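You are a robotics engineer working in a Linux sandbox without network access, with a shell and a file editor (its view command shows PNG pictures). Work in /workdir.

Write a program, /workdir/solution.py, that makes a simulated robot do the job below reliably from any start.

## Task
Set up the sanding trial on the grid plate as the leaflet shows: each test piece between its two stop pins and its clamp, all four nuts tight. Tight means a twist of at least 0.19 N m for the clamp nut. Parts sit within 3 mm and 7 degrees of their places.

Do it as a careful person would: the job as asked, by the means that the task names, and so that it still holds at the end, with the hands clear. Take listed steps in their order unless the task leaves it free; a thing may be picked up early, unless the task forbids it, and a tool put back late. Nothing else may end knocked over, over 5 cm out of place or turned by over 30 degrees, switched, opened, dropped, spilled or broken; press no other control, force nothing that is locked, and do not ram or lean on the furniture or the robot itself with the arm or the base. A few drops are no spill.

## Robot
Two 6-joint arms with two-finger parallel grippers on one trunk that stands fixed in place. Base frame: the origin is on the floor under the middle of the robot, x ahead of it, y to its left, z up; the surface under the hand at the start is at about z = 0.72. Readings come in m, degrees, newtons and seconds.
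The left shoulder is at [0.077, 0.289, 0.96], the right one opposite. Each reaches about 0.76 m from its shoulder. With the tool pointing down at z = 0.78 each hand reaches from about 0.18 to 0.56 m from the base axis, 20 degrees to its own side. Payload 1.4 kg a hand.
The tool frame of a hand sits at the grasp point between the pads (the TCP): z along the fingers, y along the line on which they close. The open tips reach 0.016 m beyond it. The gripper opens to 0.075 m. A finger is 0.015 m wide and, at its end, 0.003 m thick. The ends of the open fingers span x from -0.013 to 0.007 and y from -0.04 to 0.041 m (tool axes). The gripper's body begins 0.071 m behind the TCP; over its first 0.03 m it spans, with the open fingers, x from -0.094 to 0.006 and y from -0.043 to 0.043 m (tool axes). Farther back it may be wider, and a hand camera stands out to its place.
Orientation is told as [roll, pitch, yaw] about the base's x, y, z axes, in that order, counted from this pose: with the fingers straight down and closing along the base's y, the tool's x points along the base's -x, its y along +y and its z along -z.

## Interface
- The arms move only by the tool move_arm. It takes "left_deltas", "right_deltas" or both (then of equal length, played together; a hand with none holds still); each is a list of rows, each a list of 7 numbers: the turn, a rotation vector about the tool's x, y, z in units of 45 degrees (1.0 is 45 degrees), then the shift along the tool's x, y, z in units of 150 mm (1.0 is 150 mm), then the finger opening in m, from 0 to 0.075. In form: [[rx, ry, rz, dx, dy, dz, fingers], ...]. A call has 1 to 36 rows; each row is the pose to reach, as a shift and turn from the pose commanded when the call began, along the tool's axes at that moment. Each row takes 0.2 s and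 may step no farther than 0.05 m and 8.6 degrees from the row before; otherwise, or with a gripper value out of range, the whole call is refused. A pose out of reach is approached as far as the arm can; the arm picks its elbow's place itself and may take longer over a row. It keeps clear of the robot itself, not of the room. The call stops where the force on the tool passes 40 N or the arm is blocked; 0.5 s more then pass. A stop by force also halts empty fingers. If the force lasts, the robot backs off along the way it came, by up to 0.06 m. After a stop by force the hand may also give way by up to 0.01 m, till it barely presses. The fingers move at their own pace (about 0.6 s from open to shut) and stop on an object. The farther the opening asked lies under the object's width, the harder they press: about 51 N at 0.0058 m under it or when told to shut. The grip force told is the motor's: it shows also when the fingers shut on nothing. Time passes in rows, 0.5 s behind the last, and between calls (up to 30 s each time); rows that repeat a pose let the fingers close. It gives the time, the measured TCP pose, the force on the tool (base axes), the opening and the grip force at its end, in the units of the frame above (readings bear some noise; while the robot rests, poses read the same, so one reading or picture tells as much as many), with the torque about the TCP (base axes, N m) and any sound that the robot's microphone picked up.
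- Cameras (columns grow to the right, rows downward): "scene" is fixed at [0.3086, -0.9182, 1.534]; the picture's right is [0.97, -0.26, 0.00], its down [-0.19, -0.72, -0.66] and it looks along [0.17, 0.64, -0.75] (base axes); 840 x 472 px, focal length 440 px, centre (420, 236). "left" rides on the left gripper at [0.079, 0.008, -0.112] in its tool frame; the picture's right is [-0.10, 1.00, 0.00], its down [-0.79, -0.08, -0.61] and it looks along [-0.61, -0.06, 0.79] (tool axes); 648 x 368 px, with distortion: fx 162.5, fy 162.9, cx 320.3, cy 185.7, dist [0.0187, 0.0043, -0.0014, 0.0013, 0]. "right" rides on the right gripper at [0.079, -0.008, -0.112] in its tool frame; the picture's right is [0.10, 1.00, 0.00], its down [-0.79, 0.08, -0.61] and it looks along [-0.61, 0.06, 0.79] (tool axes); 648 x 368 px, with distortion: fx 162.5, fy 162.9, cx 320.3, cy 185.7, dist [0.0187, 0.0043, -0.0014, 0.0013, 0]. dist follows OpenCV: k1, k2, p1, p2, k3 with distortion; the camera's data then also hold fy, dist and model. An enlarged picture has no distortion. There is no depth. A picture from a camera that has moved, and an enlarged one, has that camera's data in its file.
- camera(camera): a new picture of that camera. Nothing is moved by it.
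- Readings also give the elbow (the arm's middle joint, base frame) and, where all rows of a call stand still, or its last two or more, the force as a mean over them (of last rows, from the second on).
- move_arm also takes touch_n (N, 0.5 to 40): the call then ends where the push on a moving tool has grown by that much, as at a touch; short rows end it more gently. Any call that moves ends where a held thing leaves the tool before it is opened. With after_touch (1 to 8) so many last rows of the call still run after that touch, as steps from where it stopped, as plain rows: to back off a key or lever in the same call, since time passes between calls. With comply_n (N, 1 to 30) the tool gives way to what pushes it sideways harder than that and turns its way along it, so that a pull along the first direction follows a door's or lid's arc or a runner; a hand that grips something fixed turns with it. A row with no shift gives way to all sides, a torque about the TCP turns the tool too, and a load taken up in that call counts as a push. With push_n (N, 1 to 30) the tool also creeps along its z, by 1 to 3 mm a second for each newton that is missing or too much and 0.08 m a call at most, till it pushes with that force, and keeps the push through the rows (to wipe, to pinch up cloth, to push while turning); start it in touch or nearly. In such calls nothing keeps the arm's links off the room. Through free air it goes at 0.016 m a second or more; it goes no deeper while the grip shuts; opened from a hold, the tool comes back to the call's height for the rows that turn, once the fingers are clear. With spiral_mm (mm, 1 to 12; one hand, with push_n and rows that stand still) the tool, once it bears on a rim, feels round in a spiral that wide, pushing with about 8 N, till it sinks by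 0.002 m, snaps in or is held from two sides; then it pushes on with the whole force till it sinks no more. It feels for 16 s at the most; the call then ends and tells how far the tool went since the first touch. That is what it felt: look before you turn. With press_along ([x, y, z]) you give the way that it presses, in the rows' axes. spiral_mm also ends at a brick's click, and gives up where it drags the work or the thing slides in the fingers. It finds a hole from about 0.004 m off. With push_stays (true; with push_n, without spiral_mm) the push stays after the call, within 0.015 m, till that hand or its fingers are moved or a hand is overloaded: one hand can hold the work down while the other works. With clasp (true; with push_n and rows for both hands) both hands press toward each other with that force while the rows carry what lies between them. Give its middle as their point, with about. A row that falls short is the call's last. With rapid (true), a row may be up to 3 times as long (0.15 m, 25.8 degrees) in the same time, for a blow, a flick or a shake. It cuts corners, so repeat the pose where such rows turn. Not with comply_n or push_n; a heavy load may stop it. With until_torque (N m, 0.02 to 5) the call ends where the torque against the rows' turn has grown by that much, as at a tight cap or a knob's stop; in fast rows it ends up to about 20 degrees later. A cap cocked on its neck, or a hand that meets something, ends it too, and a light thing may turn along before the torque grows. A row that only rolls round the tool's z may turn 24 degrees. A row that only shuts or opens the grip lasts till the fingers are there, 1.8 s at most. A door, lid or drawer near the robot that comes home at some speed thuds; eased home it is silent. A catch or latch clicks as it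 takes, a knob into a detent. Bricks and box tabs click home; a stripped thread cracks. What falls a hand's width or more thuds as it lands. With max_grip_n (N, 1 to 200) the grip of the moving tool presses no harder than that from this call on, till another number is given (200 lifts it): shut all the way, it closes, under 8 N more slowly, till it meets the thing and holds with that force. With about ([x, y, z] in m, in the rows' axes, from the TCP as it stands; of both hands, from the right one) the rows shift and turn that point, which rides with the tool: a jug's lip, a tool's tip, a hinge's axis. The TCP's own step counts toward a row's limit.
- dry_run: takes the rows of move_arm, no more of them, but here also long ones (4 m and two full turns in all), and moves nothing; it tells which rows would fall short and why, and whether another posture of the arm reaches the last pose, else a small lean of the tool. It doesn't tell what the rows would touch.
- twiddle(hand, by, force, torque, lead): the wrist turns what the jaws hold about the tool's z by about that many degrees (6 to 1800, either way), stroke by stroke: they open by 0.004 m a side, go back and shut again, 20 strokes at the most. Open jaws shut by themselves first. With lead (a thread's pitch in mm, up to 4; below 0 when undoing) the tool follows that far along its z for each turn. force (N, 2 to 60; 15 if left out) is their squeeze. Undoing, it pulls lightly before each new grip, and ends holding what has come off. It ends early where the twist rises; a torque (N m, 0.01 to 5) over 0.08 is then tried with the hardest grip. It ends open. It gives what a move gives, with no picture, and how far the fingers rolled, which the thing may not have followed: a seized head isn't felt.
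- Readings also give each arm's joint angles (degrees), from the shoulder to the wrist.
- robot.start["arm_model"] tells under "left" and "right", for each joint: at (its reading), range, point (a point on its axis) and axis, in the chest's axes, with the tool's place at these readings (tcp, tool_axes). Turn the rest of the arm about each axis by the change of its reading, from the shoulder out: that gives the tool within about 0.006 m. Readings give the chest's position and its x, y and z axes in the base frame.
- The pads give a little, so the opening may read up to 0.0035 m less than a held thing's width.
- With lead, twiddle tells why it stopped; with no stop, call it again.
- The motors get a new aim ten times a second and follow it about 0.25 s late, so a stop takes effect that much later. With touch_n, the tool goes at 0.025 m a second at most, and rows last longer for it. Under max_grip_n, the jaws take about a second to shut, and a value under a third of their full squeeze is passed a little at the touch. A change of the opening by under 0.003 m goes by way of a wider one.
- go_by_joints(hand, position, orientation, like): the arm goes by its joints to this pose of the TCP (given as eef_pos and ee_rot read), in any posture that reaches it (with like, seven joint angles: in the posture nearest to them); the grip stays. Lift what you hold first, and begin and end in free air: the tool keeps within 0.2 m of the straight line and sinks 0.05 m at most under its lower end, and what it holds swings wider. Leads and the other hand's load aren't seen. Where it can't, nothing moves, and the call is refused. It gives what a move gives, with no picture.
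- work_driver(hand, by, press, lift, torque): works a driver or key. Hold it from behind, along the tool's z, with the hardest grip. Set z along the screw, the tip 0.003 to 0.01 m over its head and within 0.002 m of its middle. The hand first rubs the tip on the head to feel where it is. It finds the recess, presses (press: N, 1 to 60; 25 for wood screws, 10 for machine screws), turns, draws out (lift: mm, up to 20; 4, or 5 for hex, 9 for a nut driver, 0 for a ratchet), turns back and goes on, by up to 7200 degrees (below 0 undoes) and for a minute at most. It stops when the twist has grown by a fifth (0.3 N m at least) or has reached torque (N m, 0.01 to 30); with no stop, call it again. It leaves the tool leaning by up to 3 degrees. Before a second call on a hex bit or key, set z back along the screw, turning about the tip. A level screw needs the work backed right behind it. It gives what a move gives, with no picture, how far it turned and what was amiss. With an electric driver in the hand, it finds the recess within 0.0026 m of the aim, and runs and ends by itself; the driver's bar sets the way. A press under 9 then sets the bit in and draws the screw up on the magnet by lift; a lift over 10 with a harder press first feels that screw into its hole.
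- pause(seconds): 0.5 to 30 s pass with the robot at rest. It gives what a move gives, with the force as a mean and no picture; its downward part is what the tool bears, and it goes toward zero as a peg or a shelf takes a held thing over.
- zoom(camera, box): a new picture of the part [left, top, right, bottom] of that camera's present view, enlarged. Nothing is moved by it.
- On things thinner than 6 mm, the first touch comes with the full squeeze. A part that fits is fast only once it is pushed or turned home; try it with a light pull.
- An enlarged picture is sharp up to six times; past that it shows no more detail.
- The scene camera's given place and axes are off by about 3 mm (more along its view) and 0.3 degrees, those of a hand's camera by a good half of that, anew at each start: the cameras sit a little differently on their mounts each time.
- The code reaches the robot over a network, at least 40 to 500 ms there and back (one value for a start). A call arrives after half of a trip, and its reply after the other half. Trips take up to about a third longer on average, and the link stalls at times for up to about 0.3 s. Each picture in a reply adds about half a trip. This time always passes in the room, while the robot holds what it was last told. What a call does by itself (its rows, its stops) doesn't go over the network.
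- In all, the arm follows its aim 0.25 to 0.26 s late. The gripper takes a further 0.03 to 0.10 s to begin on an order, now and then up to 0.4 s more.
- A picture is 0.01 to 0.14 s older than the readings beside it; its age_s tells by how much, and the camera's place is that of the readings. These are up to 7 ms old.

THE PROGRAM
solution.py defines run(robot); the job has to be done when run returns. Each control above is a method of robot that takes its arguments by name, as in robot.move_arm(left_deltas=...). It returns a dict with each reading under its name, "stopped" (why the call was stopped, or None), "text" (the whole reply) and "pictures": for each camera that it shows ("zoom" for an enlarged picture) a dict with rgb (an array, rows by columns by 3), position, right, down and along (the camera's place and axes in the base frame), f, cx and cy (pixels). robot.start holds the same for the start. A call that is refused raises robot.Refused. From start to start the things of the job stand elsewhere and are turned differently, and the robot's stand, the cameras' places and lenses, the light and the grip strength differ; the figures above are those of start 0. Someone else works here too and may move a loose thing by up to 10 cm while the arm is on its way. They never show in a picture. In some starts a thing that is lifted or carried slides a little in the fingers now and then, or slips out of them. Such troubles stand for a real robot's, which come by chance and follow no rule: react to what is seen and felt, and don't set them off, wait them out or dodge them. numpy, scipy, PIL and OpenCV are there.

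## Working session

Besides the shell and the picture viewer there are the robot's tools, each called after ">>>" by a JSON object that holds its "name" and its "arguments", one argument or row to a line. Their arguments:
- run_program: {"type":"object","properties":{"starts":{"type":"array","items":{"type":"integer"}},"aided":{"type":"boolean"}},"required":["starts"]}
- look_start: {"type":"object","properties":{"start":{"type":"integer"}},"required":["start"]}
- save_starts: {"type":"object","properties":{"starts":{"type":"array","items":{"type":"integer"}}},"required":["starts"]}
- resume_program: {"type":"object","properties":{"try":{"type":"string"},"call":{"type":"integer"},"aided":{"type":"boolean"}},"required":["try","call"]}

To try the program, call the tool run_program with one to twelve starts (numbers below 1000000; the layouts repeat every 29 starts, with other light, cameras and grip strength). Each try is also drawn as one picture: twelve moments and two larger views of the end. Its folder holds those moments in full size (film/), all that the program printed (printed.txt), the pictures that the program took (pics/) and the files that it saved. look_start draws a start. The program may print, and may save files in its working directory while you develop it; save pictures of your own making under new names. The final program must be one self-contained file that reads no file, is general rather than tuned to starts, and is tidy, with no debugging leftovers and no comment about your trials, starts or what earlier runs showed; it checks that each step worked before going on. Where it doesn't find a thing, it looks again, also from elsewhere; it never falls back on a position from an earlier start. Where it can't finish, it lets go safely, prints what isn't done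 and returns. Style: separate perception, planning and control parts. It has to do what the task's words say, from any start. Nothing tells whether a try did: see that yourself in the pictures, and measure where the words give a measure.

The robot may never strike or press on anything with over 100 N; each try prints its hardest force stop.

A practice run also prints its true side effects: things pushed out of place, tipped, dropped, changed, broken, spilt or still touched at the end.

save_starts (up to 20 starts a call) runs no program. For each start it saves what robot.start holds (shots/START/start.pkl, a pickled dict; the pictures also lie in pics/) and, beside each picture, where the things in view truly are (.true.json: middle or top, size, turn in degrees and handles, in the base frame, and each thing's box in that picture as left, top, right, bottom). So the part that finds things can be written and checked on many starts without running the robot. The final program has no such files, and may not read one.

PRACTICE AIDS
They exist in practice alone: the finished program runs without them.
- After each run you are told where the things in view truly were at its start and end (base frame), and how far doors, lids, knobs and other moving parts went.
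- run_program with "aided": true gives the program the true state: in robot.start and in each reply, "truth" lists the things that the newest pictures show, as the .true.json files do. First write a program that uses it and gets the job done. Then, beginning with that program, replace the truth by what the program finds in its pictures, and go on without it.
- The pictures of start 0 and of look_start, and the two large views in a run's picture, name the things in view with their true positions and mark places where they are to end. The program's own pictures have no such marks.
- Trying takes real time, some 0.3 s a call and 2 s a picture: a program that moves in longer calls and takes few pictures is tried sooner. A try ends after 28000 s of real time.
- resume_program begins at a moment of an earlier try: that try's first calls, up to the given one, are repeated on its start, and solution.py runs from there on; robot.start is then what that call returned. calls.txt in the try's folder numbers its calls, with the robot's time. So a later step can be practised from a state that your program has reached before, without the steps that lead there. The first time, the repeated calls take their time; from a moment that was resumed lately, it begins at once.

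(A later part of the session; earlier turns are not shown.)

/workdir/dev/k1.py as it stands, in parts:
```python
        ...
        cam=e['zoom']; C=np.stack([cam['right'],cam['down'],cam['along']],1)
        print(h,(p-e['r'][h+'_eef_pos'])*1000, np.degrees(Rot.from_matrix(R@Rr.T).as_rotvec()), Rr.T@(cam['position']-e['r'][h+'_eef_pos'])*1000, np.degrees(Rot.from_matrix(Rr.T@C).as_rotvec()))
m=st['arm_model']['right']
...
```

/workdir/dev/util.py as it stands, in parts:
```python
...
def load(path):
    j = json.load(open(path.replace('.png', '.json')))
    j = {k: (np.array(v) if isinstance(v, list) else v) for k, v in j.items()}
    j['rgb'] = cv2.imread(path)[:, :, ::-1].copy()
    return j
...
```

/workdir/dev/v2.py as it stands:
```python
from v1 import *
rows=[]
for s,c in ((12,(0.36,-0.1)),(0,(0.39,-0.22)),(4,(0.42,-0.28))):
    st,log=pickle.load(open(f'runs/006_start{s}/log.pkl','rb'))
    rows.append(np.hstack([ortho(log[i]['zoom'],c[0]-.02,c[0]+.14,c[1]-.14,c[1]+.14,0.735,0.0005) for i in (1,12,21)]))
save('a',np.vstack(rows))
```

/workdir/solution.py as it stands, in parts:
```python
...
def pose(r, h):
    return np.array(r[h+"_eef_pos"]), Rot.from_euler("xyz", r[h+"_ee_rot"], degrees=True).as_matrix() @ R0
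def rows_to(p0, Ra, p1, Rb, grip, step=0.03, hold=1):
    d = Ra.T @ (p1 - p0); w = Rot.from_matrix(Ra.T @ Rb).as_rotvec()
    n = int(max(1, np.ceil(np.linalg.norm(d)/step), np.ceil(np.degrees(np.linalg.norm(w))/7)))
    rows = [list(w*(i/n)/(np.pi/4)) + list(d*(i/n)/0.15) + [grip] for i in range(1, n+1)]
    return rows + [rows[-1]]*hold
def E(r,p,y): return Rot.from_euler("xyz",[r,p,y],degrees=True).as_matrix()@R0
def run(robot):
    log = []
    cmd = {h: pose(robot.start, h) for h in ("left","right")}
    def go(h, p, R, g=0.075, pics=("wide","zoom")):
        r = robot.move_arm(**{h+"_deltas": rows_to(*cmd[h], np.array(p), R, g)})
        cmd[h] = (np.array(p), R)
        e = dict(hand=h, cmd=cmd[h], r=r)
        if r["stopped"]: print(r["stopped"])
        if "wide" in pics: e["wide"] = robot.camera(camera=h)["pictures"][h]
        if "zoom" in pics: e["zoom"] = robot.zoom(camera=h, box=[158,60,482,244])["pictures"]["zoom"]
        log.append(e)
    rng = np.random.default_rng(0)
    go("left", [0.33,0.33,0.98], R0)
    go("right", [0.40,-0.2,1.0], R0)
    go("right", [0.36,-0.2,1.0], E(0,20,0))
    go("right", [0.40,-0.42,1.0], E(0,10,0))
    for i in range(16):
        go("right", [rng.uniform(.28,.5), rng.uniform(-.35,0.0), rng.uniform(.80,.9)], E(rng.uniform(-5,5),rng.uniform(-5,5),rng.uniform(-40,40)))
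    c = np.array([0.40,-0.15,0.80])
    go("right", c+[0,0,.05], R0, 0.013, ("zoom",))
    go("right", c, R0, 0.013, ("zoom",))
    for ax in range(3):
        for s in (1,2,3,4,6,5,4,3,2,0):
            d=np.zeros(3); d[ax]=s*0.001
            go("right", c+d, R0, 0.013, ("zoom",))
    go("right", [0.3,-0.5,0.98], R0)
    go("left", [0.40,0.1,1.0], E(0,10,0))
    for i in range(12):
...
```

View /workdir/pics/a.png

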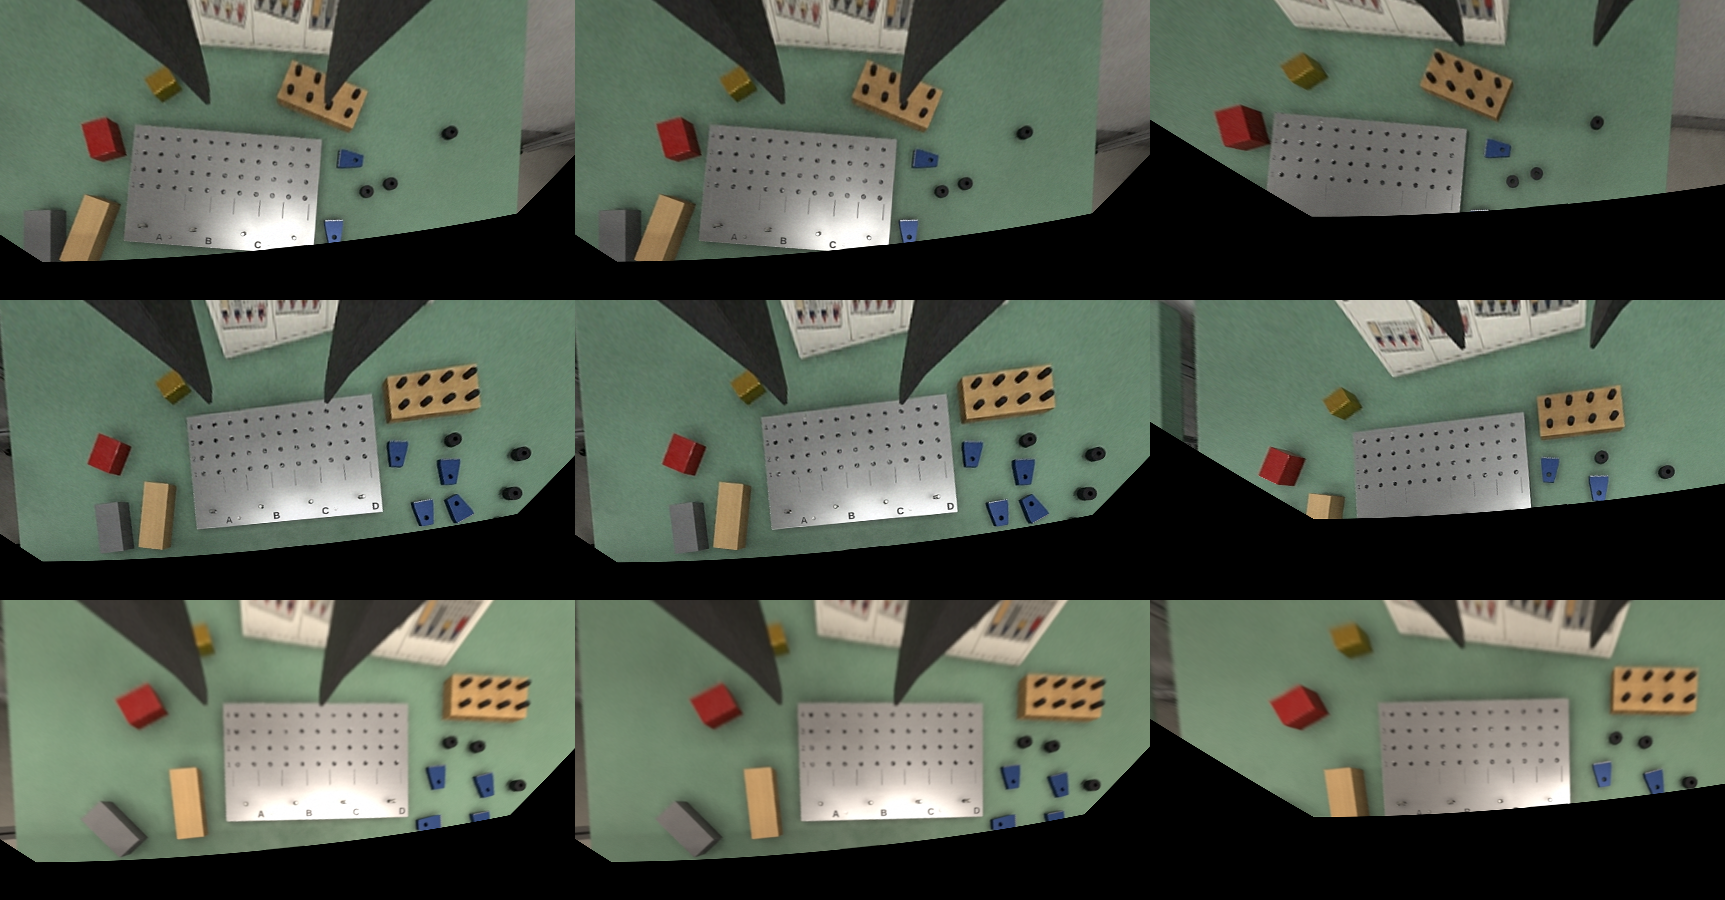

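```bash
cd /workdir; python3 dev/v2.py
```

```text
(no output)
```

View /workdir/pics/a.png

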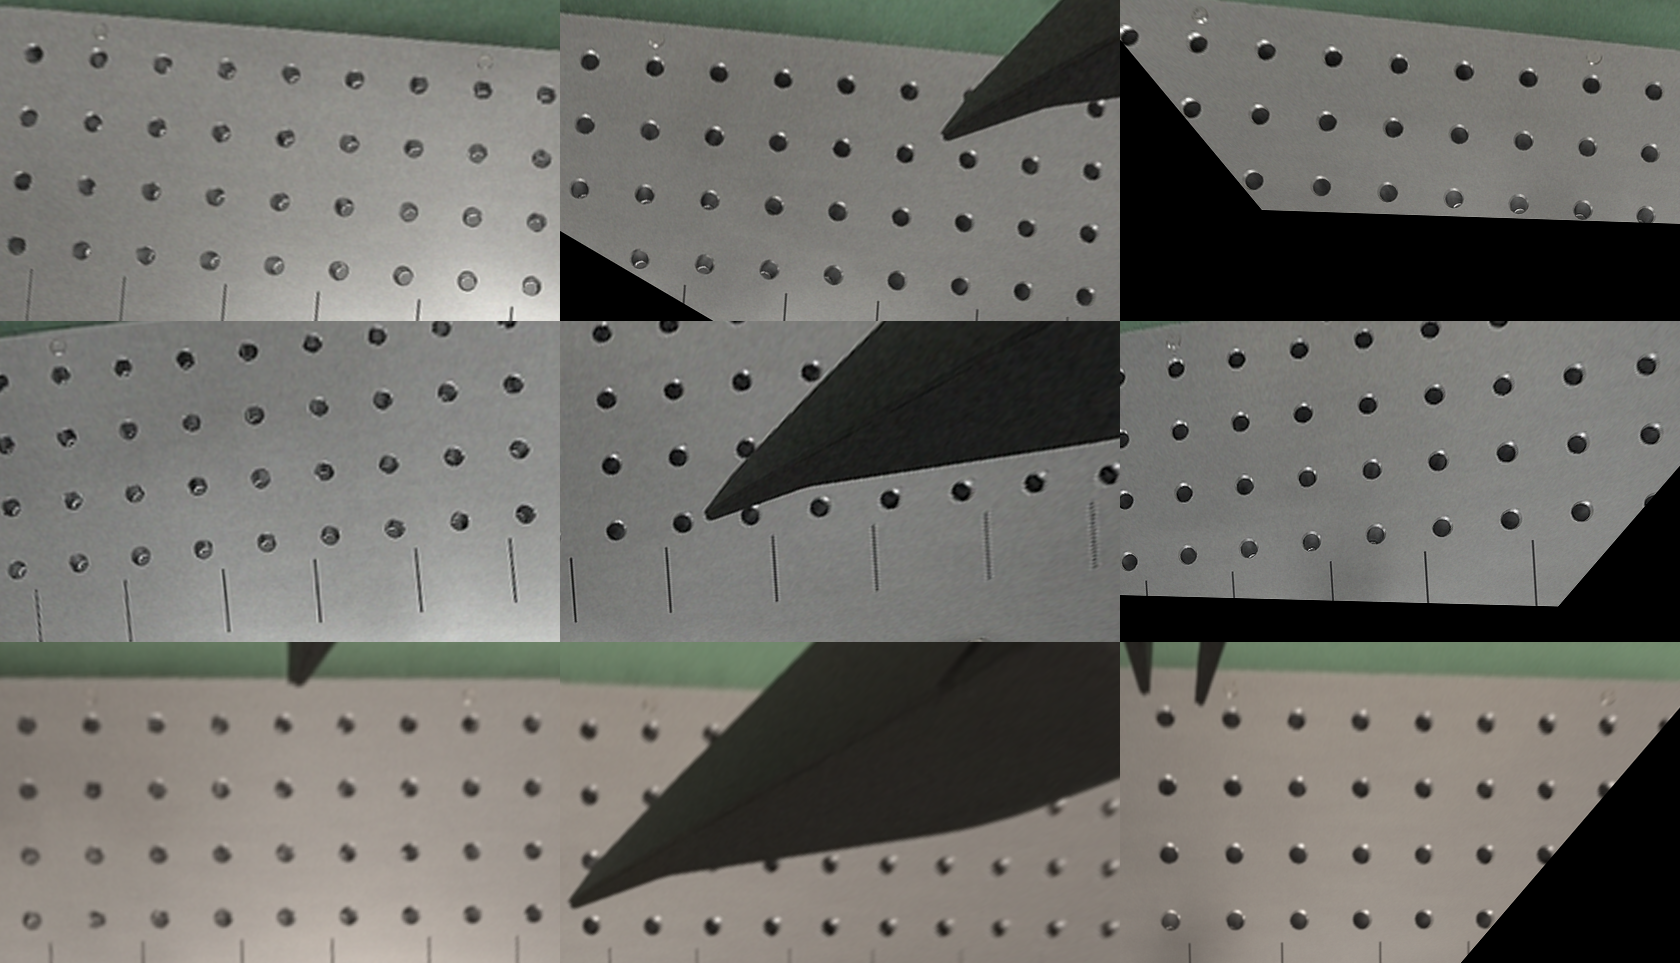

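```bash
cd /workdir; cat > dev/proto.py <<'EOF'
import numpy as np, cv2
from scipy.spatial.transform import Rotation
MM=1e-3
def rot(v): return cv2.Rodrigues(np.asarray(v,float))[0]
def rotvec(R): return Rotation.from_matrix(R).as_rotvec()
def frame(p=(0,0,0), R=np.eye(3)):
    T=np.eye(4); T[:3,:3]=R; T[:3,3]=p; return T
def inv(T): return frame(-T[:3,:3].T@T[:3,3], T[:3,:3].T)
def apply(T,P): return np.asarray(P)@T[:3,:3].T+T[:3,3]
def level(x,y,z,yaw): return frame((x,y,z), rot((0,0,yaw)))
def nudge(d,pivot):
    R=rot(d[3:]); return frame(pivot+d[:3]-R@pivot,R)
class View:
    def __init__(s,p):
        s.rgb=p['rgb'].astype(np.float32); s.f=np.array([p['f'],p.get('fy',p['f'])]); s.c=np.array([p['cx'],p['cy']]); s.dist=p.get('dist')
        R=np.stack([p['right'],p['down'],p['along']],1); U,_,V=np.linalg.svd(R)
        s.told=frame(p['position'],U@V)
    def pix(s,C):
        z=np.maximum(C[...,2],1e-4); x,y=C[...,0]/z,C[...,1]/z
        if s.dist is not None:
            k1,k2,p1,p2,k3=s.dist; r2=np.minimum(x*x+y*y,50); g=1+r2*(k1+r2*(k2+r2*k3))
            x,y=x*g+2*p1*x*y+p2*(r2+2*x*x), y*g+p1*(r2+2*y*y)+2*p2*x*y
        return np.stack([x,y],-1)*s.f+s.c
    def at(s,uv):
        m=(uv.reshape(-1,uv.shape[-2],2)-0.5).astype(np.float32)
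        return cv2.remap(s.rgb,m[...,0],m[...,1],cv2.INTER_LINEAR,borderValue=(np.nan,)*3).reshape(uv.shape[:-1]+(3,))
def green(c): return (c[...,1]-0.5*(c[...,0]+c[...,2]))/(c.sum(-1)/3+10)
HOLES=np.array([[32*r,160-32*c,-0.6] for r in range(4) for c in range(11)])*MM
U0,U1,VW=-0.1102,0.1182,0.1844
def outline():
    P,N=[],[]
    for v in np.arange(-.175,.176,.007): P+=[(U0,v,0),(U1,v,0)]; N+=[(-1,0,0),(1,0,0)]
    for u in np.arange(-.1,.11,.007): P+=[(u,-VW,0),(u,VW,0)]; N+=[(0,-1,0),(0,1,0)]
    return np.array(P),np.array(N,float)
def solve(view,T,T0,prior,pivot,P,uv,nrm,sig,scale=2.5):
    """T object->camera; residual = nrm.(pix-uv)/sig; prior on delta in object frame about pivot"""
    def res(d): return ((view.pix(apply(T0@nudge(d,pivot),P))-uv)*nrm).sum(1)/sig
    D=inv(T0)@T; d=np.r_[apply(D,pivot)-pivot,rotvec(D[:3,:3])]
    for it in range(6):
        r=res(d); J=np.stack([(res(d+1e-5*e)-r)/1e-5 for e in np.eye(6)],1)
        w=1/(1+(r/(scale*(3 if it<2 else 1)))**2)
        H=J.T@(J*w[:,None])+np.diag(1/prior**2)
        d=d-np.linalg.solve(H,J.T@(w*r)+d/prior**2)
    return T0@nudge(d,pivot),res(d),np.linalg.inv(H)
def edge_meas(view,T,reach):
    P,N=outline(); cam=inv(T)[:3,3]
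    near=((cam-P)*N).sum(1)>0
    P[near,2]=-0.015
    s=np.linspace(-reach,reach,31)
    Q=P[:,None]+s[None,:,None]*N[:,None]
    col=view.at(view.pix(apply(T,Q))); g=green(col)
    k=np.r_[-np.ones(3),0,np.ones(3)]/3
    d=np.stack([g[:,i:i+7]@k for i in range(25)],1); d=np.nan_to_num(d,nan=-1)
    j=d.argmax(1); i=np.arange(len(P))
    ok=(d[i,j]>0.12)&(j>0)&(j<24)&(col[i,j].sum(-1)>2*75)&~near
    jj=np.clip(j,1,23); a,b,c=d[i,jj-1],d[i,jj],d[i,jj+1]
    off=(jj+3+np.clip(0.5*(a-c)/(a-2*b+c-1e-9),-1,1)-15)*(s[1]-s[0])
    M=P+off[:,None]*N; tan=np.cross([0,0,1],N)
    uv=view.pix(apply(T,M)); t=view.pix(apply(T,M+1e-3*tan))-uv; t/=np.linalg.norm(t,axis=1)[:,None]+1e-12
    return P[ok],uv[ok],np.stack([-t[:,1],t[:,0]],1)[ok]
def hole_meas(view,T,reach,res=0.0005):
    n=int(round(0.0075/res)); m=int(round(reach/res))
    a=np.arange(-n-m,n+m+1)*res; G=np.stack(list(np.meshgrid(a,a,indexing='ij'))+[np.zeros((len(a),)*2)],-1)
    rr=np.hypot(G[m:-m,m:-m,0],G[m:-m,m:-m,1]); tm=np.clip((rr-0.0042)/0.001+.5,0,1).astype(np.float32)
    P,uv,q=[],[],[]
    for h in HOLES:
        c=view.pix(apply(T,h))
        if not(0<c[0]<view.rgb.shape[1] and 0<c[1]<view.rgb.shape[0]): continue
        g=view.at(view.pix(apply(T,h+G))).mean(-1)
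        if np.isnan(g[m:-m,m:-m]).any(): continue
        bg=np.nanmedian(g); g=np.minimum(np.nan_to_num(g,nan=bg),bg*1.0).astype(np.float32)
        S=cv2.matchTemplate(g,tm,cv2.TM_CCOEFF_NORMED); i,j=np.unravel_index(S.argmax(),S.shape)
        if S[i,j]<0.6 or not(0<i<2*m and 0<j<2*m): continue
        sub=lambda a,b,c:0.5*(a-c)/(a-2*b+c-1e-9)
        o=np.array([i+sub(*S[i-1:i+2,j])-m,j+sub(*S[i,j-1:j+2])-m,0])*res
        P.append(h); uv.append(view.pix(apply(T,h+o))); q.append(S[i,j])
    return np.array(P).reshape(-1,3),np.array(uv).reshape(-1,2),np.array(q)
def fit_plate(view,T0,pivot,stages=((.03,0),(.015,0),(.008,.008),(.003,.003))):
    prior=np.array([.02,.02,.02,.08,.08,.08]); T=T0
    for er,hr in stages:
        P,uv,n=edge_meas(view,T,er); sig=np.full(len(P),1.0+er*100)
        nh=0
        if hr:
            Ph,uh,q=hole_meas(view,T,hr); nh=len(Ph)
            P=np.r_[P,Ph,Ph]; uv=np.r_[uv,uh,uh]; n=np.r_[n,np.tile([1,0],(nh,1)),np.tile([0,1],(nh,1))]; sig=np.r_[sig,np.full(2*nh,0.4+hr*50)]
        T,r,cov=solve(view,T,T0,prior,pivot,P,uv,n,sig)
    return T,nh,np.median(np.abs(r*sig)[-2*nh:]),np.median(np.abs(r*sig)[:-2*nh]),cov
def coarse(view):
    res=.004; xs=np.arange(.1,.8,res); ys=np.arange(-.8,.45,res)
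    G=np.stack(list(np.meshgrid(xs,ys,indexing='ij'))+[np.full((len(xs),len(ys)),.735)],-1)
    c=view.at(view.pix(apply(inv(view.told),G))); g=green(c); v=c.mean(-1)
    sat=(c.max(-1)-c.min(-1))/(v+10)
    isg=np.nan_to_num(g)>.1; grey=(np.nan_to_num(sat,nan=1)<.25)&(v>70)&~isg
    best=(-1e9,)
    a=np.arange(-62,63)*res; X,Y=np.meshgrid(a,a,indexing='ij')
    for yaw in np.radians(np.arange(-30,31,2)):
        u,w=X*np.cos(yaw)+Y*np.sin(yaw),-X*np.sin(yaw)+Y*np.cos(yaw)
        d=np.maximum(np.maximum(U0-u,u-U1),np.abs(w)-VW)
        k=(d<0)*1.-((d>0)&(d<.03))*1.
        S=cv2.filter2D((grey*1.-isg).astype(np.float32),-1,k.astype(np.float32),borderType=cv2.BORDER_CONSTANT)
        i,j=np.unravel_index(S.argmax(),S.shape)
        if S[i,j]>best[0]: best=(S[i,j],xs[i],ys[j],yaw)
    return level(best[1],best[2],.735,best[3])
EOF
cat > dev/k2.py <<'EOF'
from proto import *
import pickle
np.set_printoptions(precision=1,suppress=True,linewidth=200)
R0=np.diag([-1.,1,-1]); out={}
for s in (12,0,4):
    st,log=pickle.load(open(f'runs/006_start{s}/log.pkl','rb'))
    v=View(log[1]['wide']); W=coarse(v); print(s,W[:3,3]*1000,np.degrees(rotvec(W[:3,:3])))
    out[s]=[]
    for i,e in enumerate(log):
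        h=e['hand']; tcp=np.array(e['r'][h+'_eef_pos']); piv=apply(inv(W),tcp)
        for k in ('wide','zoom'):
            if k not in e: continue
            v=View(e[k]); T0=inv(v.told)@W
            try: T,nh,rh,re,cov=fit_plate(v,T0,piv)
            except Exception as ex: print(i,k,'fail',ex); continue
            C=W@inv(T); D=C@inv(v.told)
            if s==12 or i<5: print(i,h,k,nh,'%.2f %.2f'%(rh,re),(apply(D,tcp)-tcp)*1000,np.degrees(rotvec(D[:3,:3])),'  sd',np.sqrt(np.diag(cov))*[1e3,1e3,1e3,57,57,57])
            out[s].append(dict(i=i,k=k,h=h,nh=nh,rh=rh,T=T,told=v.told,W=W,q=e['r'][h+'_joint angles'],r={a:b for a,b in e['r'].items() if a.startswith(h)},cov=cov,model=st['arm_model'][h]))
pickle.dump(out,open('dev/fits.pkl','wb'))
EOF
time python3 dev/k2.py 2>&1 | grep -v Warn | cut -c1-150
```

```text
  return _methods._mean(a, axis=axis, dtype=dtype,
  ret = ret.dtype.type(ret / rcount)
12 [368. -96. 735.] [ 0.  0. -4.]
0 left wide 44 0.08 nan [30.5  5.3  1.7] [ 0.2  0.6 -3.8]   sd [2.3 0.9 2.8 0.2 0.3 0.1]
0 left zoom 17 0.03 nan [30.   5.4  2.7] [ 0.3  0.6 -3.8]   sd [2.4 1.5 3.3 0.4 0.4 0.2]
1 right wide 44 0.10 nan [-5.8  0.3 -4.9] [ 0.2 -1.7  0.5]   sd [3.2 1.7 1.4 0.4 0.7 0.1]
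1 right zoom 44 0.11 nan [-5.   1.9 -3.4] [-0.1 -1.5  0.5]   sd [1.6 0.9 0.7 0.2 0.3 0.1]
2 right wide 44 0.09 nan [-5.6  0.2 -5. ] [ 0.2 -1.6  0.5]   sd [3.2 1.7 1.4 0.4 0.7 0.1]
2 right zoom 44 0.11 nan [-4.9  1.9 -3.5] [-0.1 -1.5  0.5]   sd [1.6 0.9 0.7 0.2 0.3 0.1]
3 right wide 44 0.08 nan [-20.   -1.1  -0.8] [-1.  -0.7  0.4]   sd [2.  0.7 2.1 0.2 0.4 0.1]
3 right zoom 15 0.09 nan [-18.8  -1.5  -2. ] [-0.8 -0.6  0.5]   sd [3.3 1.7 3.  0.4 0.6 0.1]
4 right wide 0 nan nan [0. 0. 0.] [-0. -0.  0.]   sd [20.  20.  20.   4.6  4.6  4.6]
4 right zoom 0 0.01 nan [-5.6  0.4 -1.5] [-0.   0.5  0.3]   sd [ 9.  20.  19.4  4.6  4.3  4.5]
5 right wide 20 0.06 nan [ 0.3 -5.4 -2.7] [-1.9 -1.3  0. ]   sd [1.2 0.8 1.1 0.4 0.5 0.1]
5 right zoom 8 0.06 nan [-0.5 -5.7 -1.5] [-1.7 -1.6  0.1]   sd [2.6 0.9 1.8 0.5 1.  0.2]
6 right wide 0 nan nan [ 0. -0.  0.] [-0. -0.  0.]   sd [20.  20.  20.   4.6  4.6  4.6]
6 right zoom 0 0.01 nan [-7.2  0.5 -1. ] [-0.1  1.2  1.1]   sd [14.1 20.  19.9  4.5  4.   4. ]
7 right wide 39 0.12 nan [-4.  -2.5  0.4] [-1.7 -0.4  0.1]   sd [0.3 0.2 0.3 0.1 0.2 0. ]
7 right zoom 19 0.10 nan [-3.7 -2.4  0.1] [-1.7 -0.3  0.1]   sd [0.4 0.2 0.3 0.1 0.3 0.1]
8 right wide 32 0.11 nan [-4.3 -3.2 -1.4] [-1.5 -1.   0.4]   sd [1.4 0.6 1.1 0.2 0.4 0.1]
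8 right zoom 11 0.08 nan [-4.6 -2.1  0.3] [-1.8 -1.   0.3]   sd [3.1 0.7 2.4 0.4 0.8 0.1]
9 right wide 2 0.00 nan [-4.1 -7.5 -0.4] [-0.8  0.4  0.4]   sd [8.4 7.2 7.8 4.  4.  1.1]
9 right zoom 0 nan nan [ 0.  0. -0.] [-0.  0.  0.]   sd [20.  20.  20.   4.6  4.6  4.6]
10 right wide 28 0.07 nan [ 5.7 -2.  -2.8] [-1.8 -1.   0.2]   sd [1.8 0.7 0.6 0.2 0.6 0.1]
10 right zoom 11 0.09 nan [ 6.  -1.9 -2.5] [-1.7 -0.9  0.2]   sd [11.6  0.7  0.6  0.2  3.7  0.1]
11 right wide 23 0.08 nan [-5.4 -4.6 -0.5] [-2.1 -0.9  0.1]   sd [1.1 0.4 1.  0.2 0.4 0.1]
11 right zoom 0 0.01 nan [-3.6  0.3 -1.5] [-0.1  0.4  0.4]   sd [13.  20.  19.   4.5  4.2  4.2]
12 right wide 41 0.05 nan [ 3.4  2.3 -3. ] [-1.3 -1.   0.3]   sd [0.8 0.5 0.4 0.2 0.3 0.1]
12 right zoom 37 0.05 nan [ 3.7  2.7 -3. ] [-1.4 -1.   0.3]   sd [0.5 0.3 0.3 0.1 0.2 0.1]
13 right wide 9 0.06 nan [-12.6  -0.7  -1.2] [-1.8 -0.4  0.2]   sd [2.3 1.2 1.9 0.6 1.4 0.3]
13 right zoom 2 0.01 nan [-8.8 -3.1 -1.9] [-0.7  1.   1. ]   sd [9.  7.2 5.2 3.5 4.1 2.3]
14 right wide 38 0.11 nan [-9.7 -3.4  1.4] [-2.  -0.8 -0.1]   sd [0.4 0.2 0.5 0.1 0.2 0. ]
14 right zoom 12 0.06 1.67 [-9.2 -3.   0.6] [-1.9 -0.7 -0. ]   sd [0.7 0.3 0.7 0.2 0.4 0.1]
15 right wide 25 0.11 nan [ 9.9  1.6 -1.7] [-1.9 -0.7  0.2]   sd [0.8 0.6 0.4 0.3 0.5 0.1]
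15 right zoom 17 0.13 nan [10.7  2.4 -1.3] [-2.3 -0.2  0.1]   sd [0.6 0.5 0.3 0.3 0.3 0.1]
16 right wide 18 0.19 nan [10.1 -0.1 -1.7] [-2.  -0.9  0.4]   sd [1.7 1.3 0.8 0.6 0.7 0.2]
16 right zoom 12 0.17 nan [11.2  1.4 -0.8] [-2.6 -0.4  0.4]   sd [1.2 1.1 0.8 0.5 0.5 0.2]
17 right wide 0 nan nan [-0.  0.  0.] [-0. -0. -0.]   sd [20.  20.  20.   4.6  4.6  4.6]
17 right zoom 0 0.02 nan [-0.  0.  0.] [-0.   0.   0.4]   sd [12.2 20.  20.   4.6  3.6  0.7]
18 right wide 26 0.10 nan [ 4.3 -2.1 -1.3] [-1.9 -1.2  0.1]   sd [1.1 0.7 0.5 0.3 0.4 0.1]
18 right zoom 14 0.07 nan [ 4.2 -1.4 -0.8] [-2.1 -1.1  0.1]   sd [1.2 0.7 1.  0.3 0.4 0.2]
19 right wide 9 0.08 nan [ 9.9 -6.2 -0.3] [-2.  -0.9  0.1]   sd [2.3 1.9 2.7 1.  0.9 0.2]
19 right zoom 2 0.00 nan [ 9.2 -6.6 -3.1] [-1.1 -1.3  0.3]   sd [ 9.1  3.4 13.5  3.5  4.   0.7]
20 right zoom 25 0.05 nan [-3.3  1.5 -1. ] [-2.  -0.9  0.3]   sd [0.6 0.3 0.3 0.1 0.3 0.1]
21 right zoom 20 0.06 nan [-3.1  0.1 -0.4] [-2.1 -0.8  0.2]   sd [0.4 0.2 0.2 0.1 0.2 0.1]
22 right zoom 19 0.06 nan [-3.1 -0.1 -0.5] [-2.  -0.8  0.2]   sd [0.4 0.2 0.2 0.1 0.3 0.1]
23 right zoom 17 0.05 nan [-3.  -0.3 -0.4] [-2.  -0.8  0.2]   sd [0.6 0.3 0.2 0.1 0.4 0.1]
24 right zoom 17 0.05 0.69 [-3.1 -0.6 -0.3] [-2.  -0.8  0.2]   sd [0.6 0.3 0.2 0.1 0.4 0.1]
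25 right zoom 17 0.05 nan [-3.1 -0.5 -0.5] [-2.1 -0.8  0.2]   sd [0.6 0.3 0.2 0.1 0.4 0.1]
26 right zoom 17 0.04 nan [-3.1 -0.5 -0.2] [-2.  -0.8  0.2]   sd [0.6 0.3 0.2 0.1 0.4 0.1]
27 right zoom 17 0.06 nan [-2.8 -0.9 -0.6] [-2.1 -0.7  0.2]   sd [0.6 0.3 0.2 0.1 0.4 0.1]
28 right zoom 17 0.05 nan [-2.8 -1.1 -0.7] [-2.1 -0.8  0.1]   sd [0.6 0.3 0.2 0.1 0.4 0.1]
29 right zoom 17 0.07 nan [-2.6 -1.2 -0.6] [-2.  -0.8  0.1]   sd [0.6 0.3 0.2 0.1 0.4 0.1]
30 right zoom 18 0.06 nan [-2.9 -1.1 -0.5] [-2.  -0.7  0.2]   sd [0.5 0.2 0.2 0.1 0.3 0.1]
31 right zoom 18 0.05 nan [-2.9 -1.2 -0.5] [-2.  -0.8  0.1]   sd [0.5 0.2 0.2 0.1 0.3 0.1]
32 right zoom 18 0.05 nan [-2.7 -1.7 -0.5] [-2.  -0.8  0. ]   sd [0.5 0.2 0.2 0.1 0.3 0.1]
33 right zoom 18 0.06 nan [-2.7 -2.  -0.4] [-2.  -0.8 -0. ]   sd [0.5 0.2 0.2 0.1 0.3 0.1]
34 right zoom 18 0.06 nan [-2.7 -2.  -0.6] [-2.  -0.8  0. ]   sd [0.5 0.3 0.2 0.1 0.3 0.1]
35 right zoom 18 0.06 nan [-2.5 -2.1 -0.4] [-2.  -0.8  0. ]   sd [0.5 0.3 0.2 0.1 0.3 0.1]
36 right zoom 18 0.07 nan [-2.1 -1.7 -0.6] [-2.  -0.8  0. ]   sd [0.5 0.3 0.2 0.1 0.3 0.1]
37 right zoom 18 0.07 nan [-2.2 -1.6 -0.5] [-2.  -0.8  0. ]   sd [0.5 0.3 0.2 0.1 0.3 0.1]
38 right zoom 18 0.07 nan [-2.4 -1.1 -0.5] [-2.  -0.8  0.1]   sd [0.5 0.3 0.2 0.1 0.3 0.1]
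39 right zoom 18 0.07 nan [-2.8 -0.3 -0.4] [-2.  -0.8  0.2]   sd [0.5 0.3 0.2 0.1 0.3 0.1]
40 right zoom 18 0.04 nan [-2.9 -0.2 -0.4] [-2.  -0.8  0.2]   sd [0.5 0.3 0.2 0.1 0.3 0.1]
41 right zoom 18 0.05 nan [-3.1 -0.1 -0.4] [-2.  -0.8  0.2]   sd [0.5 0.3 0.2 0.1 0.3 0.1]
42 right zoom 19 0.06 nan [-3.1 -0.1 -0.5] [-2.  -0.7  0.2]   sd [0.4 0.2 0.2 0.1 0.3 0.1]
43 right zoom 19 0.05 nan [-3.  -0.4 -0.6] [-2.  -0.8  0.2]   sd [0.4 0.2 0.2 0.1 0.3 0.1]
44 right zoom 19 0.08 nan [-2.9 -0.2 -0.8] [-2.  -0.8  0.2]   sd [0.4 0.2 0.2 0.1 0.3 0.1]
45 right zoom 18 0.05 nan [-2.9 -0.1 -0.2] [-2.  -0.8  0.2]   sd [0.5 0.3 0.2 0.1 0.3 0.1]
46 right zoom 18 0.04 nan [-3.1 -0.2 -0.6] [-2.  -0.8  0.2]   sd [0.5 0.3 0.2 0.1 0.3 0.1]
47 right zoom 18 0.05 nan [-3.2 -0.1 -0.6] [-2.  -0.8  0.2]   sd [0.5 0.3 0.2 0.1 0.3 0.1]
48 right zoom 18 0.04 nan [-2.9 -0.6 -0.4] [-2.  -0.8  0.1]   sd [0.5 0.3 0.2 0.1 0.3 0.1]
49 right zoom 18 0.06 nan [-3.2 -0.  -0.4] [-2.  -0.8  0.2]   sd [0.5 0.3 0.2 0.1 0.3 0.1]
50 right zoom 18 0.06 nan [-3.1 -0.2 -0.6] [-2.1 -0.8  0.2]   sd [0.5 0.3 0.2 0.1 0.3 0.1]
51 right zoom 18 0.05 nan [-3.  -0.2 -0.3] [-2.  -0.8  0.2]   sd [0.5 0.3 0.2 0.1 0.3 0.1]
52 right wide 5 0.38 nan [ 32.5   8.9 -12.4] [-1.   0.7  2.8]   sd [ 5.8 10.3 11.9  2.   1.4  1.1]
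52 right zoom 12 0.05 nan [ 4.8 11.1 -3. ] [-2.  -0.7  0.1]   sd [2.7 1.6 3.2 0.4 0.5 0.2]
53 left wide 6 0.21 nan [19.9 -9.2  4.7] [ 1.  -0.  -4.2]   sd [8.5 2.  8.9 0.8 2.  0.3]
53 left zoom 32 0.05 nan [21.8  5.8  3.2] [ 0.9  0.1 -3.6]   sd [1.6 0.7 1.8 0.2 0.3 0.1]
54 left wide 3 0.04 nan [0.1 8.6 0.2] [ 0.3 -2.2 -1.4]   sd [ 7.1  9.4 10.5  1.7  1.4  1.3]
54 left zoom 7 0.35 nan [23.7 11.5  6.8] [-0.5  3.6 -1.6]   sd [3.9 1.3 5.  0.5 1.  0.4]
55 left wide 31 0.06 nan [19.9  2.8  1.7] [ 0.9  0.6 -3.9]   sd [0.7 0.4 0.9 0.1 0.2 0.1]
55 left zoom 12 0.05 nan [19.8  2.7  2. ] [ 1.   0.6 -3.9]   sd [0.7 0.6 1.3 0.3 0.3 0.1]
56 left wide 4 0.20 nan [-29.7  -6.7   4.2] [ 1.6 -4.9  3.3]   sd [5.3 1.7 5.7 0.6 1.3 0.6]
56 left zoom 0 nan nan [ 0. -0.  0.] [-0.  0.  0.]   sd [20.  20.  20.   4.6  4.6  4.6]
57 left wide 5 0.04 nan [ 8.2 -6.7 -3.7] [ 0.  -1.1 -3.6]   sd [5.6 1.8 5.6 0.7 2.3 0.3]
57 left zoom 26 0.09 nan [11.1  6.5  0.5] [ 1.2 -0.2 -3.9]   sd [0.9 0.4 0.9 0.2 0.3 0.1]
58 left wide 3 0.10 nan [  2.  -18.5 -13.6] [ 2.5  0.8 -0.5]   sd [11.1  5.  13.4  1.7  2.6  1.1]
58 left zoom 26 0.06 nan [12.  12.7  0.1] [ 1.5  0.2 -3.6]   sd [0.7 0.6 1.1 0.2 0.3 0.1]
59 left wide 42 0.09 nan [ 5.8  5.  -0.8] [ 1.5  0.1 -3.9]   sd [0.5 0.3 0.4 0.1 0.3 0.1]
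59 left zoom 38 0.14 nan [ 5.9  5.2 -0.5] [ 1.6  0.2 -3.9]   sd [0.3 0.1 0.2 0.1 0.2 0. ]
60 left wide 13 0.17 nan [ 9.7  7.5 -1.6] [-0.3 -1.6 -3.5]   sd [1.4 0.5 1.3 0.3 0.8 0.2]
60 left zoom 27 0.09 nan [13.   4.9  1.3] [ 1.5  0.4 -3.8]   sd [0.4 0.2 0.5 0.1 0.2 0.1]
61 left wide 38 0.08 nan [8.8 5.3 0.4] [ 1.2 -0.3 -3.5]   sd [1.1 0.4 0.8 0.2 0.5 0.1]
61 left zoom 37 0.10 nan [9.4 5.3 0.8] [ 1.3 -0.  -3.6]   sd [0.6 0.2 0.4 0.1 0.3 0. ]
62 left wide 11 0.07 nan [20.8  7.8  0.6] [ 0.8  0.6 -3.9]   sd [2.3 1.5 3.5 0.7 0.8 0.2]
62 left zoom 12 0.03 nan [20.4  8.2  2. ] [ 1.   0.7 -3.9]   sd [0.9 0.6 1.4 0.3 0.3 0.1]
63 left wide 29 0.11 nan [11.8 16.4 -1.3] [ 1.5 -0.4 -3.5]   sd [0.8 0.7 1.  0.2 0.3 0.2]
63 left zoom 25 0.10 1.79 [12.1 16.3 -0.6] [ 1.5 -0.1 -3.5]   sd [0.4 0.4 0.6 0.1 0.2 0.1]
64 left wide 43 0.11 nan [ 1.5  7.1 -2.3] [ 1.6 -0.2 -3.8]   sd [1.1 0.6 0.4 0.2 0.4 0.1]
64 left zoom 40 0.11 nan [ 2.2  7.2 -1.9] [ 1.7  0.1 -3.9]   sd [0.6 0.3 0.3 0.1 0.2 0. ]
65 left wide 10 0.08 nan [20.4  6.7  0.1] [ 0.9  0.3 -3.6]   sd [2.7 3.1 5.8 1.1 1.  0.4]
65 left zoom 20 0.04 nan [21.4  7.8  1.5] [ 0.9  0.7 -3.8]   sd [0.9 0.6 1.3 0.2 0.3 0.1]
0 [ 420. -216.  735.] [0. 0. 6.]
0 left wide 16 0.10 nan [-45.8   1.1  -0.5] [-0.7 -0.8  3.6]   sd [7.2 4.1 7.2 0.5 0.6 0.5]
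0 left zoom 8 0.08 nan [-50.2   4.5   1.1] [-0.7 -0.9  3.7]   sd [5.4 4.5 8.2 0.8 0.7 0.5]
1 right wide 44 0.09 nan [ -1.3 -19.   -1.5] [ 3.2 -0.3  0.7]   sd [3.3 2.2 1.2 0.4 0.7 0.2]
1 right zoom 44 0.08 nan [  1.6 -17.5   0.2] [3.  0.3 0.5]   sd [1.7 1.1 0.6 0.2 0.4 0.1]
2 right wide 44 0.12 nan [ -0.2 -18.4  -1.4] [ 3.  -0.2  0.6]   sd [3.4 2.2 1.2 0.4 0.7 0.2]
2 right zoom 44 0.10 nan [  2.4 -17.6   0.6] [3.  0.4 0.5]   sd [1.7 1.1 0.6 0.2 0.4 0.1]
3 right wide 20 0.23 nan [-5.7  2.4 14.4] [-0.1  0.  -0.1]   sd [6.  2.  3.3 0.5 1.2 0.2]
3 right zoom 27 0.07 nan [ -6.5 -17.3  -0.4] [ 4.1 -1.1  1.3]   sd [2.2 1.  1.7 0.2 0.4 0.1]
4 right wide 36 0.09 nan [ 5.3 -8.5 -3. ] [4.5 0.2 1.9]   sd [0.5 0.3 0.4 0.1 0.3 0.1]
4 right zoom 19 0.12 1.01 [ 5.8 -8.4 -3.4] [4.5 0.5 1.9]   sd [0.6 0.2 0.4 0.1 0.3 0.1]
4 [ 424. -276.  735.] [0. 0. 0.]
0 left wide 4 0.29 nan [-13.3   8.1  16.5] [0.5 1.7 1.4]   sd [16.2  6.8 12.8  0.8  1.9  0.8]
0 left zoom 0 nan nan [-0.  0.  0.] [0. 0. 0.]   sd [20.  20.  20.   4.6  4.6  4.6]
1 right wide 44 0.08 nan [ 7.6 20.3 -0.7] [-2.5  1.2 -1.3]   sd [3.1 2.  1.6 0.4 0.7 0.2]
1 right zoom 44 0.08 nan [ 8.6 19.7 -0.4] [-2.6  1.3 -1.4]   sd [1.6 1.  0.8 0.2 0.3 0.1]
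2 right wide 44 0.09 nan [ 7.3 20.3 -1. ] [-2.6  1.2 -1.3]   sd [3.1 2.  1.6 0.4 0.7 0.2]
2 right zoom 44 0.07 nan [ 8.9 20.4 -0.3] [-2.5  1.4 -1.3]   sd [1.6 1.  0.8 0.2 0.3 0.1]
3 right wide 20 0.15 nan [ 3.2 -8.5 -5. ] [ 0.4  1.5 -1.2]   sd [6.6 4.2 3.2 0.9 1.4 0.2]
3 right zoom 44 0.10 nan [ 7.5 26.2 -1.7] [-0.2  2.5 -1.3]   sd [1.5 0.9 0.9 0.2 0.3 0.1]
4 right wide 26 0.13 nan [ 7.9 20.4 -2. ] [-1.6  2.1 -1.7]   sd [0.9 0.5 0.4 0.2 0.4 0.1]
4 right zoom 15 0.14 nan [ 8.4 21.4 -1.4] [-2.   2.4 -1.7]   sd [0.8 0.4 0.6 0.3 0.4 0.1]
real	0m11.335s
user	0m11.319s
sys	0m0.161s
```

```bash
cd /workdir; cat > dev/k3.py <<'EOF'
from proto import *
import pickle, sys
from scipy.optimize import least_squares
np.set_printoptions(precision=2,suppress=True,linewidth=200)
J=(0,1,3,4,5,6)
def chain(m,q):
    T=frame((0,0,.96)); pts=[];axs=[]
    for i in J:
        a=np.array(m['axis'][i]); a=a/np.linalg.norm(a); c=np.array(m['point'][i])
        pts.append(apply(T,c)); axs.append(T[:3,:3]@a)
        R=rot(a*np.radians(q[i]-m['at'][i])); T=T@frame(c-R@c,R)
    return T@frame(m['tcp'],np.array(m['tool_axes']).T),np.array(pts),np.array(axs)
def grav(T,pts,axs):
    ms=[(1,1.4,(pts[1]+pts[2])/2),(2,1.0,(pts[2]+pts[3])/2),(3,.45,pts[4]),(4,.4,pts[5]),(5,.7,apply(T,(0,0,-.09)))]
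    return np.array([sum(np.cross(c-pts[j],(0,0,-9.81*m))@axs[j] for k,m,c in ms if k>=j) for j in range(6)])
def predict(x,e,mode):
    T,pts,axs=e['ch']; d=x[0:6]+(x[6:12]*e['g'] if mode>0 else 0)+(x[12:18]*e['s'] if mode>1 else 0)
    D=np.eye(4)
    for j in range(6):
        R=rot(axs[j]*d[j]); D=D@frame(pts[j]-R@pts[j],R)
    return D@e['told']@frame(x[18:21],rot(x[21:24]))
if __name__=='__main__':
  fits=pickle.load(open('dev/fits.pkl','rb'))
  for s in fits:
    st,log=pickle.load(open(f'runs/006_start{s}/log.pkl','rb'))
    prev={h:np.array(st[h+'_joint angles'])[list(J)] for h in ('left','right')}; sg={h:np.zeros(6) for h in prev}; S=[]
    for e in log:
        h=e['hand']; q=np.array(e['r'][h+'_joint angles'])[list(J)]
        sg[h]=np.clip(sg[h]+(q-prev[h])/0.2,-1,1); prev[h]=q; S.append(sg[h].copy())
    E=[e for e in fits[s] if e['nh']>=17 and e['rh']<.15 and not(23<e['i']<52 and e['i']%3)]
    for e in E:
        e['ch']=chain(e['model'],e['q']); e['g']=grav(*e['ch']); e['s']=S[e['i']].copy()
        e['s'][1:3]=0; e['s'][3]=np.tanh(e['g'][3]/.15)
    W0=E[0]['W']
    for mode in (0,1,2):
        pr=np.r_[[.05]*6,[.0001,.003,.003,.01,.02,.0001],[.005]*6,[.002]*3,[.003]*3]
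        def res(X,raw=False):
            W=W0@level(*X[48:52]); out=[]
            for e in E:
                x=X[:24] if e['h']=='right' else X[24:48]
                C=predict(x,e,mode); D=inv(W)@C@e['T']; piv=apply(inv(W),e['ch'][0][:3,3])
                d=np.r_[apply(D,piv)-piv,rotvec(D[:3,:3])]
                out.append(d if raw else np.linalg.solve(np.linalg.cholesky(e['cov']*.25+np.diag([.0005]*3+[.002]*3)**2),d))
            return np.array(out) if raw else np.r_[np.concatenate(out),X[:48]/np.r_[pr,pr],X[48:]/[.03,.03,.005,.1]]
        X=least_squares(res,np.zeros(52),loss='soft_l1').x; r=res(X,True)*[1e3,1e3,1e3,57,57,57]
        print(s,mode,len(E),'rms',np.sqrt((r**2).mean(0)),'plate',X[48:]*[1e3,1e3,1e3,57])
        if mode==2:
          for x in (X[:24],X[24:48]): print('   off',x[:6]*57,'sag',x[6:12]*57,'play',x[12:18]*57,'cam',x[18:21]*1e3,x[21:24]*57)
EOF
time python3 dev/k3.py
```

```text
12 0 47 rms [1.13 0.79 0.85 0.23 0.32 0.15] plate [-2.7  -2.11 -2.3   4.97]
12 1 47 rms [0.79 0.79 0.8  0.2  0.22 0.14] plate [-2.5  -1.2  -1.91  5.  ]
12 2 47 rms [0.81 0.52 0.82 0.19 0.22 0.06] plate [-0.33 -2.03 -0.98  4.87]
   off [ 1.   -0.55  0.23 -0.92  0.47 -4.48] sag [-0.    0.07 -0.03  0.38 -0.61  0.  ] play [-0.1   0.   -0.    0.08  0.04 -0.02] cam [ 0.1  -0.22  3.46] [-0.16  0.05  0.02]
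   off [-0.82 -0.47  0.34  1.56  0.67  0.35] sag [ 0.    0.06 -0.17  0.31  1.69  0.  ] play [-0.15 -0.   -0.    0.25 -0.06 -0.02] cam [-3.05 -3.   -0.14] [-0.22 -0.03  0.01]
0 0 46 rms [6.75 6.55 1.19 0.19 0.24 0.13] plate [ 1.67  4.2  -1.55 -8.4 ]
0 1 46 rms [6.65 6.6  1.22 0.19 0.17 0.13] plate [ 0.68  4.13 -0.64 -8.4 ]
0 2 46 rms [6.61 6.14 1.22 0.19 0.21 0.08] plate [ 2.15  4.41  0.38 -8.25]
   off [-3.55 -0.99  0.65 -0.24 -3.09  3.97] sag [-0.    0.06 -0.04 -0.02 -0.07  0.  ] play [-0.12 -0.    0.    0.19 -0.07 -0.03] cam [-1.18 -1.4   0.73] [-0.21  0.1   0.11]
   off [ 0.43  2.05 -4.12  1.   -0.38 -3.73] sag [-0.    0.04 -0.06  0.4  -0.28 -0.  ] play [-0.25 -0.   -0.   -0.41 -0.03  0.15] cam [26.18 -0.33  0.8 ] [-0.   -0.04 -0.06]
4 0 34 rms [1.2  6.27 1.62 0.22 0.38 0.14] plate [-17.88   2.5   -2.22   3.81]
4 1 34 rms [0.87 6.38 1.75 0.3  0.2  0.13] plate [-16.87  -2.81  -1.     2.87]
4 2 34 rms [0.87 6.37 1.78 0.3  0.2  0.07] plate [-16.04  -6.2    0.74   2.35]
   off [3.17 0.01 0.09 3.03 1.78 1.9 ] sag [ 0.    0.08 -0.27  1.1  -0.58  0.  ] play [-0.12  0.    0.   -0.01 -0.06 -0.04] cam [-0.36 -0.95  1.46] [-0.41 -0.15 -0.08]
   off [ 0. -0.  0. -0.  0. -0.] sag [ 0.  0.  0.  0.  0. -0.] play [0. 0. 0. 0. 0. 0.] cam [0. 0. 0.] [ 0. -0.  0.]
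real	0m54.947s
user	1m14.987s
sys	0m0.140s
```

```bash
cd /workdir; python3 - <<'EOF'
s=open('solution.py').read()
s=s[:s.index('def run(robot)')]+'''
def run(robot):
    cmd = {h: pose(robot.start, h) for h in ("left","right")}
    sc = robot.start["pictures"]["scene"]
    def go(h, p, R, g):
        r = robot.move_arm(**{h+"_deltas": rows_to(*cmd[h], np.array(p), R, g, hold=4)})
        cmd[h] = (np.array(p), R)
        print([(k,v) for k,v in r.items() if k.startswith(h)])
        d = np.array(r[h+"_eef_pos"])-cmd[h][1][:,2]*0.03-sc["position"]; u=sc["f"]*(d@sc["right"])/(d@sc["along"])+sc["cx"]; v=sc["f"]*(d@sc["down"])/(d@sc["along"])+sc["cy"]
        z=robot.zoom(camera="scene", box=[int(u-70),int(v-40),int(u+70),int(v+39)])
        z2=robot.zoom(camera=h, box=[266,135,374,196])
        log.append((r,z["pictures"]["zoom"],z2["pictures"]["zoom"]))
    log=[]
    go("right",[0.36,-0.45,0.95],E(-50,0,0),0.0)
    go("right",[0.36,-0.45,0.95],E(-50,0,0),0.03)
    go("right",[0.36,-0.45,0.95],E(-50,0,0)@Rot.from_euler("z",-90,degrees=True).as_matrix(),0.024)
    go("right",[0.36,-0.45,0.95],E(-50,0,0)@Rot.from_euler("z",-45,degrees=True).as_matrix(),0.04)
    pickle.dump(log,open("log.pkl","wb"))
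    print(robot.dry_run(right_deltas=[[0,0,0,0,0,0.1,0.02],[0,0,0,-3,0,0,0.02]]))
'''
open('solution.py','w').write(s)
EOF
```

```text
(no output)
```

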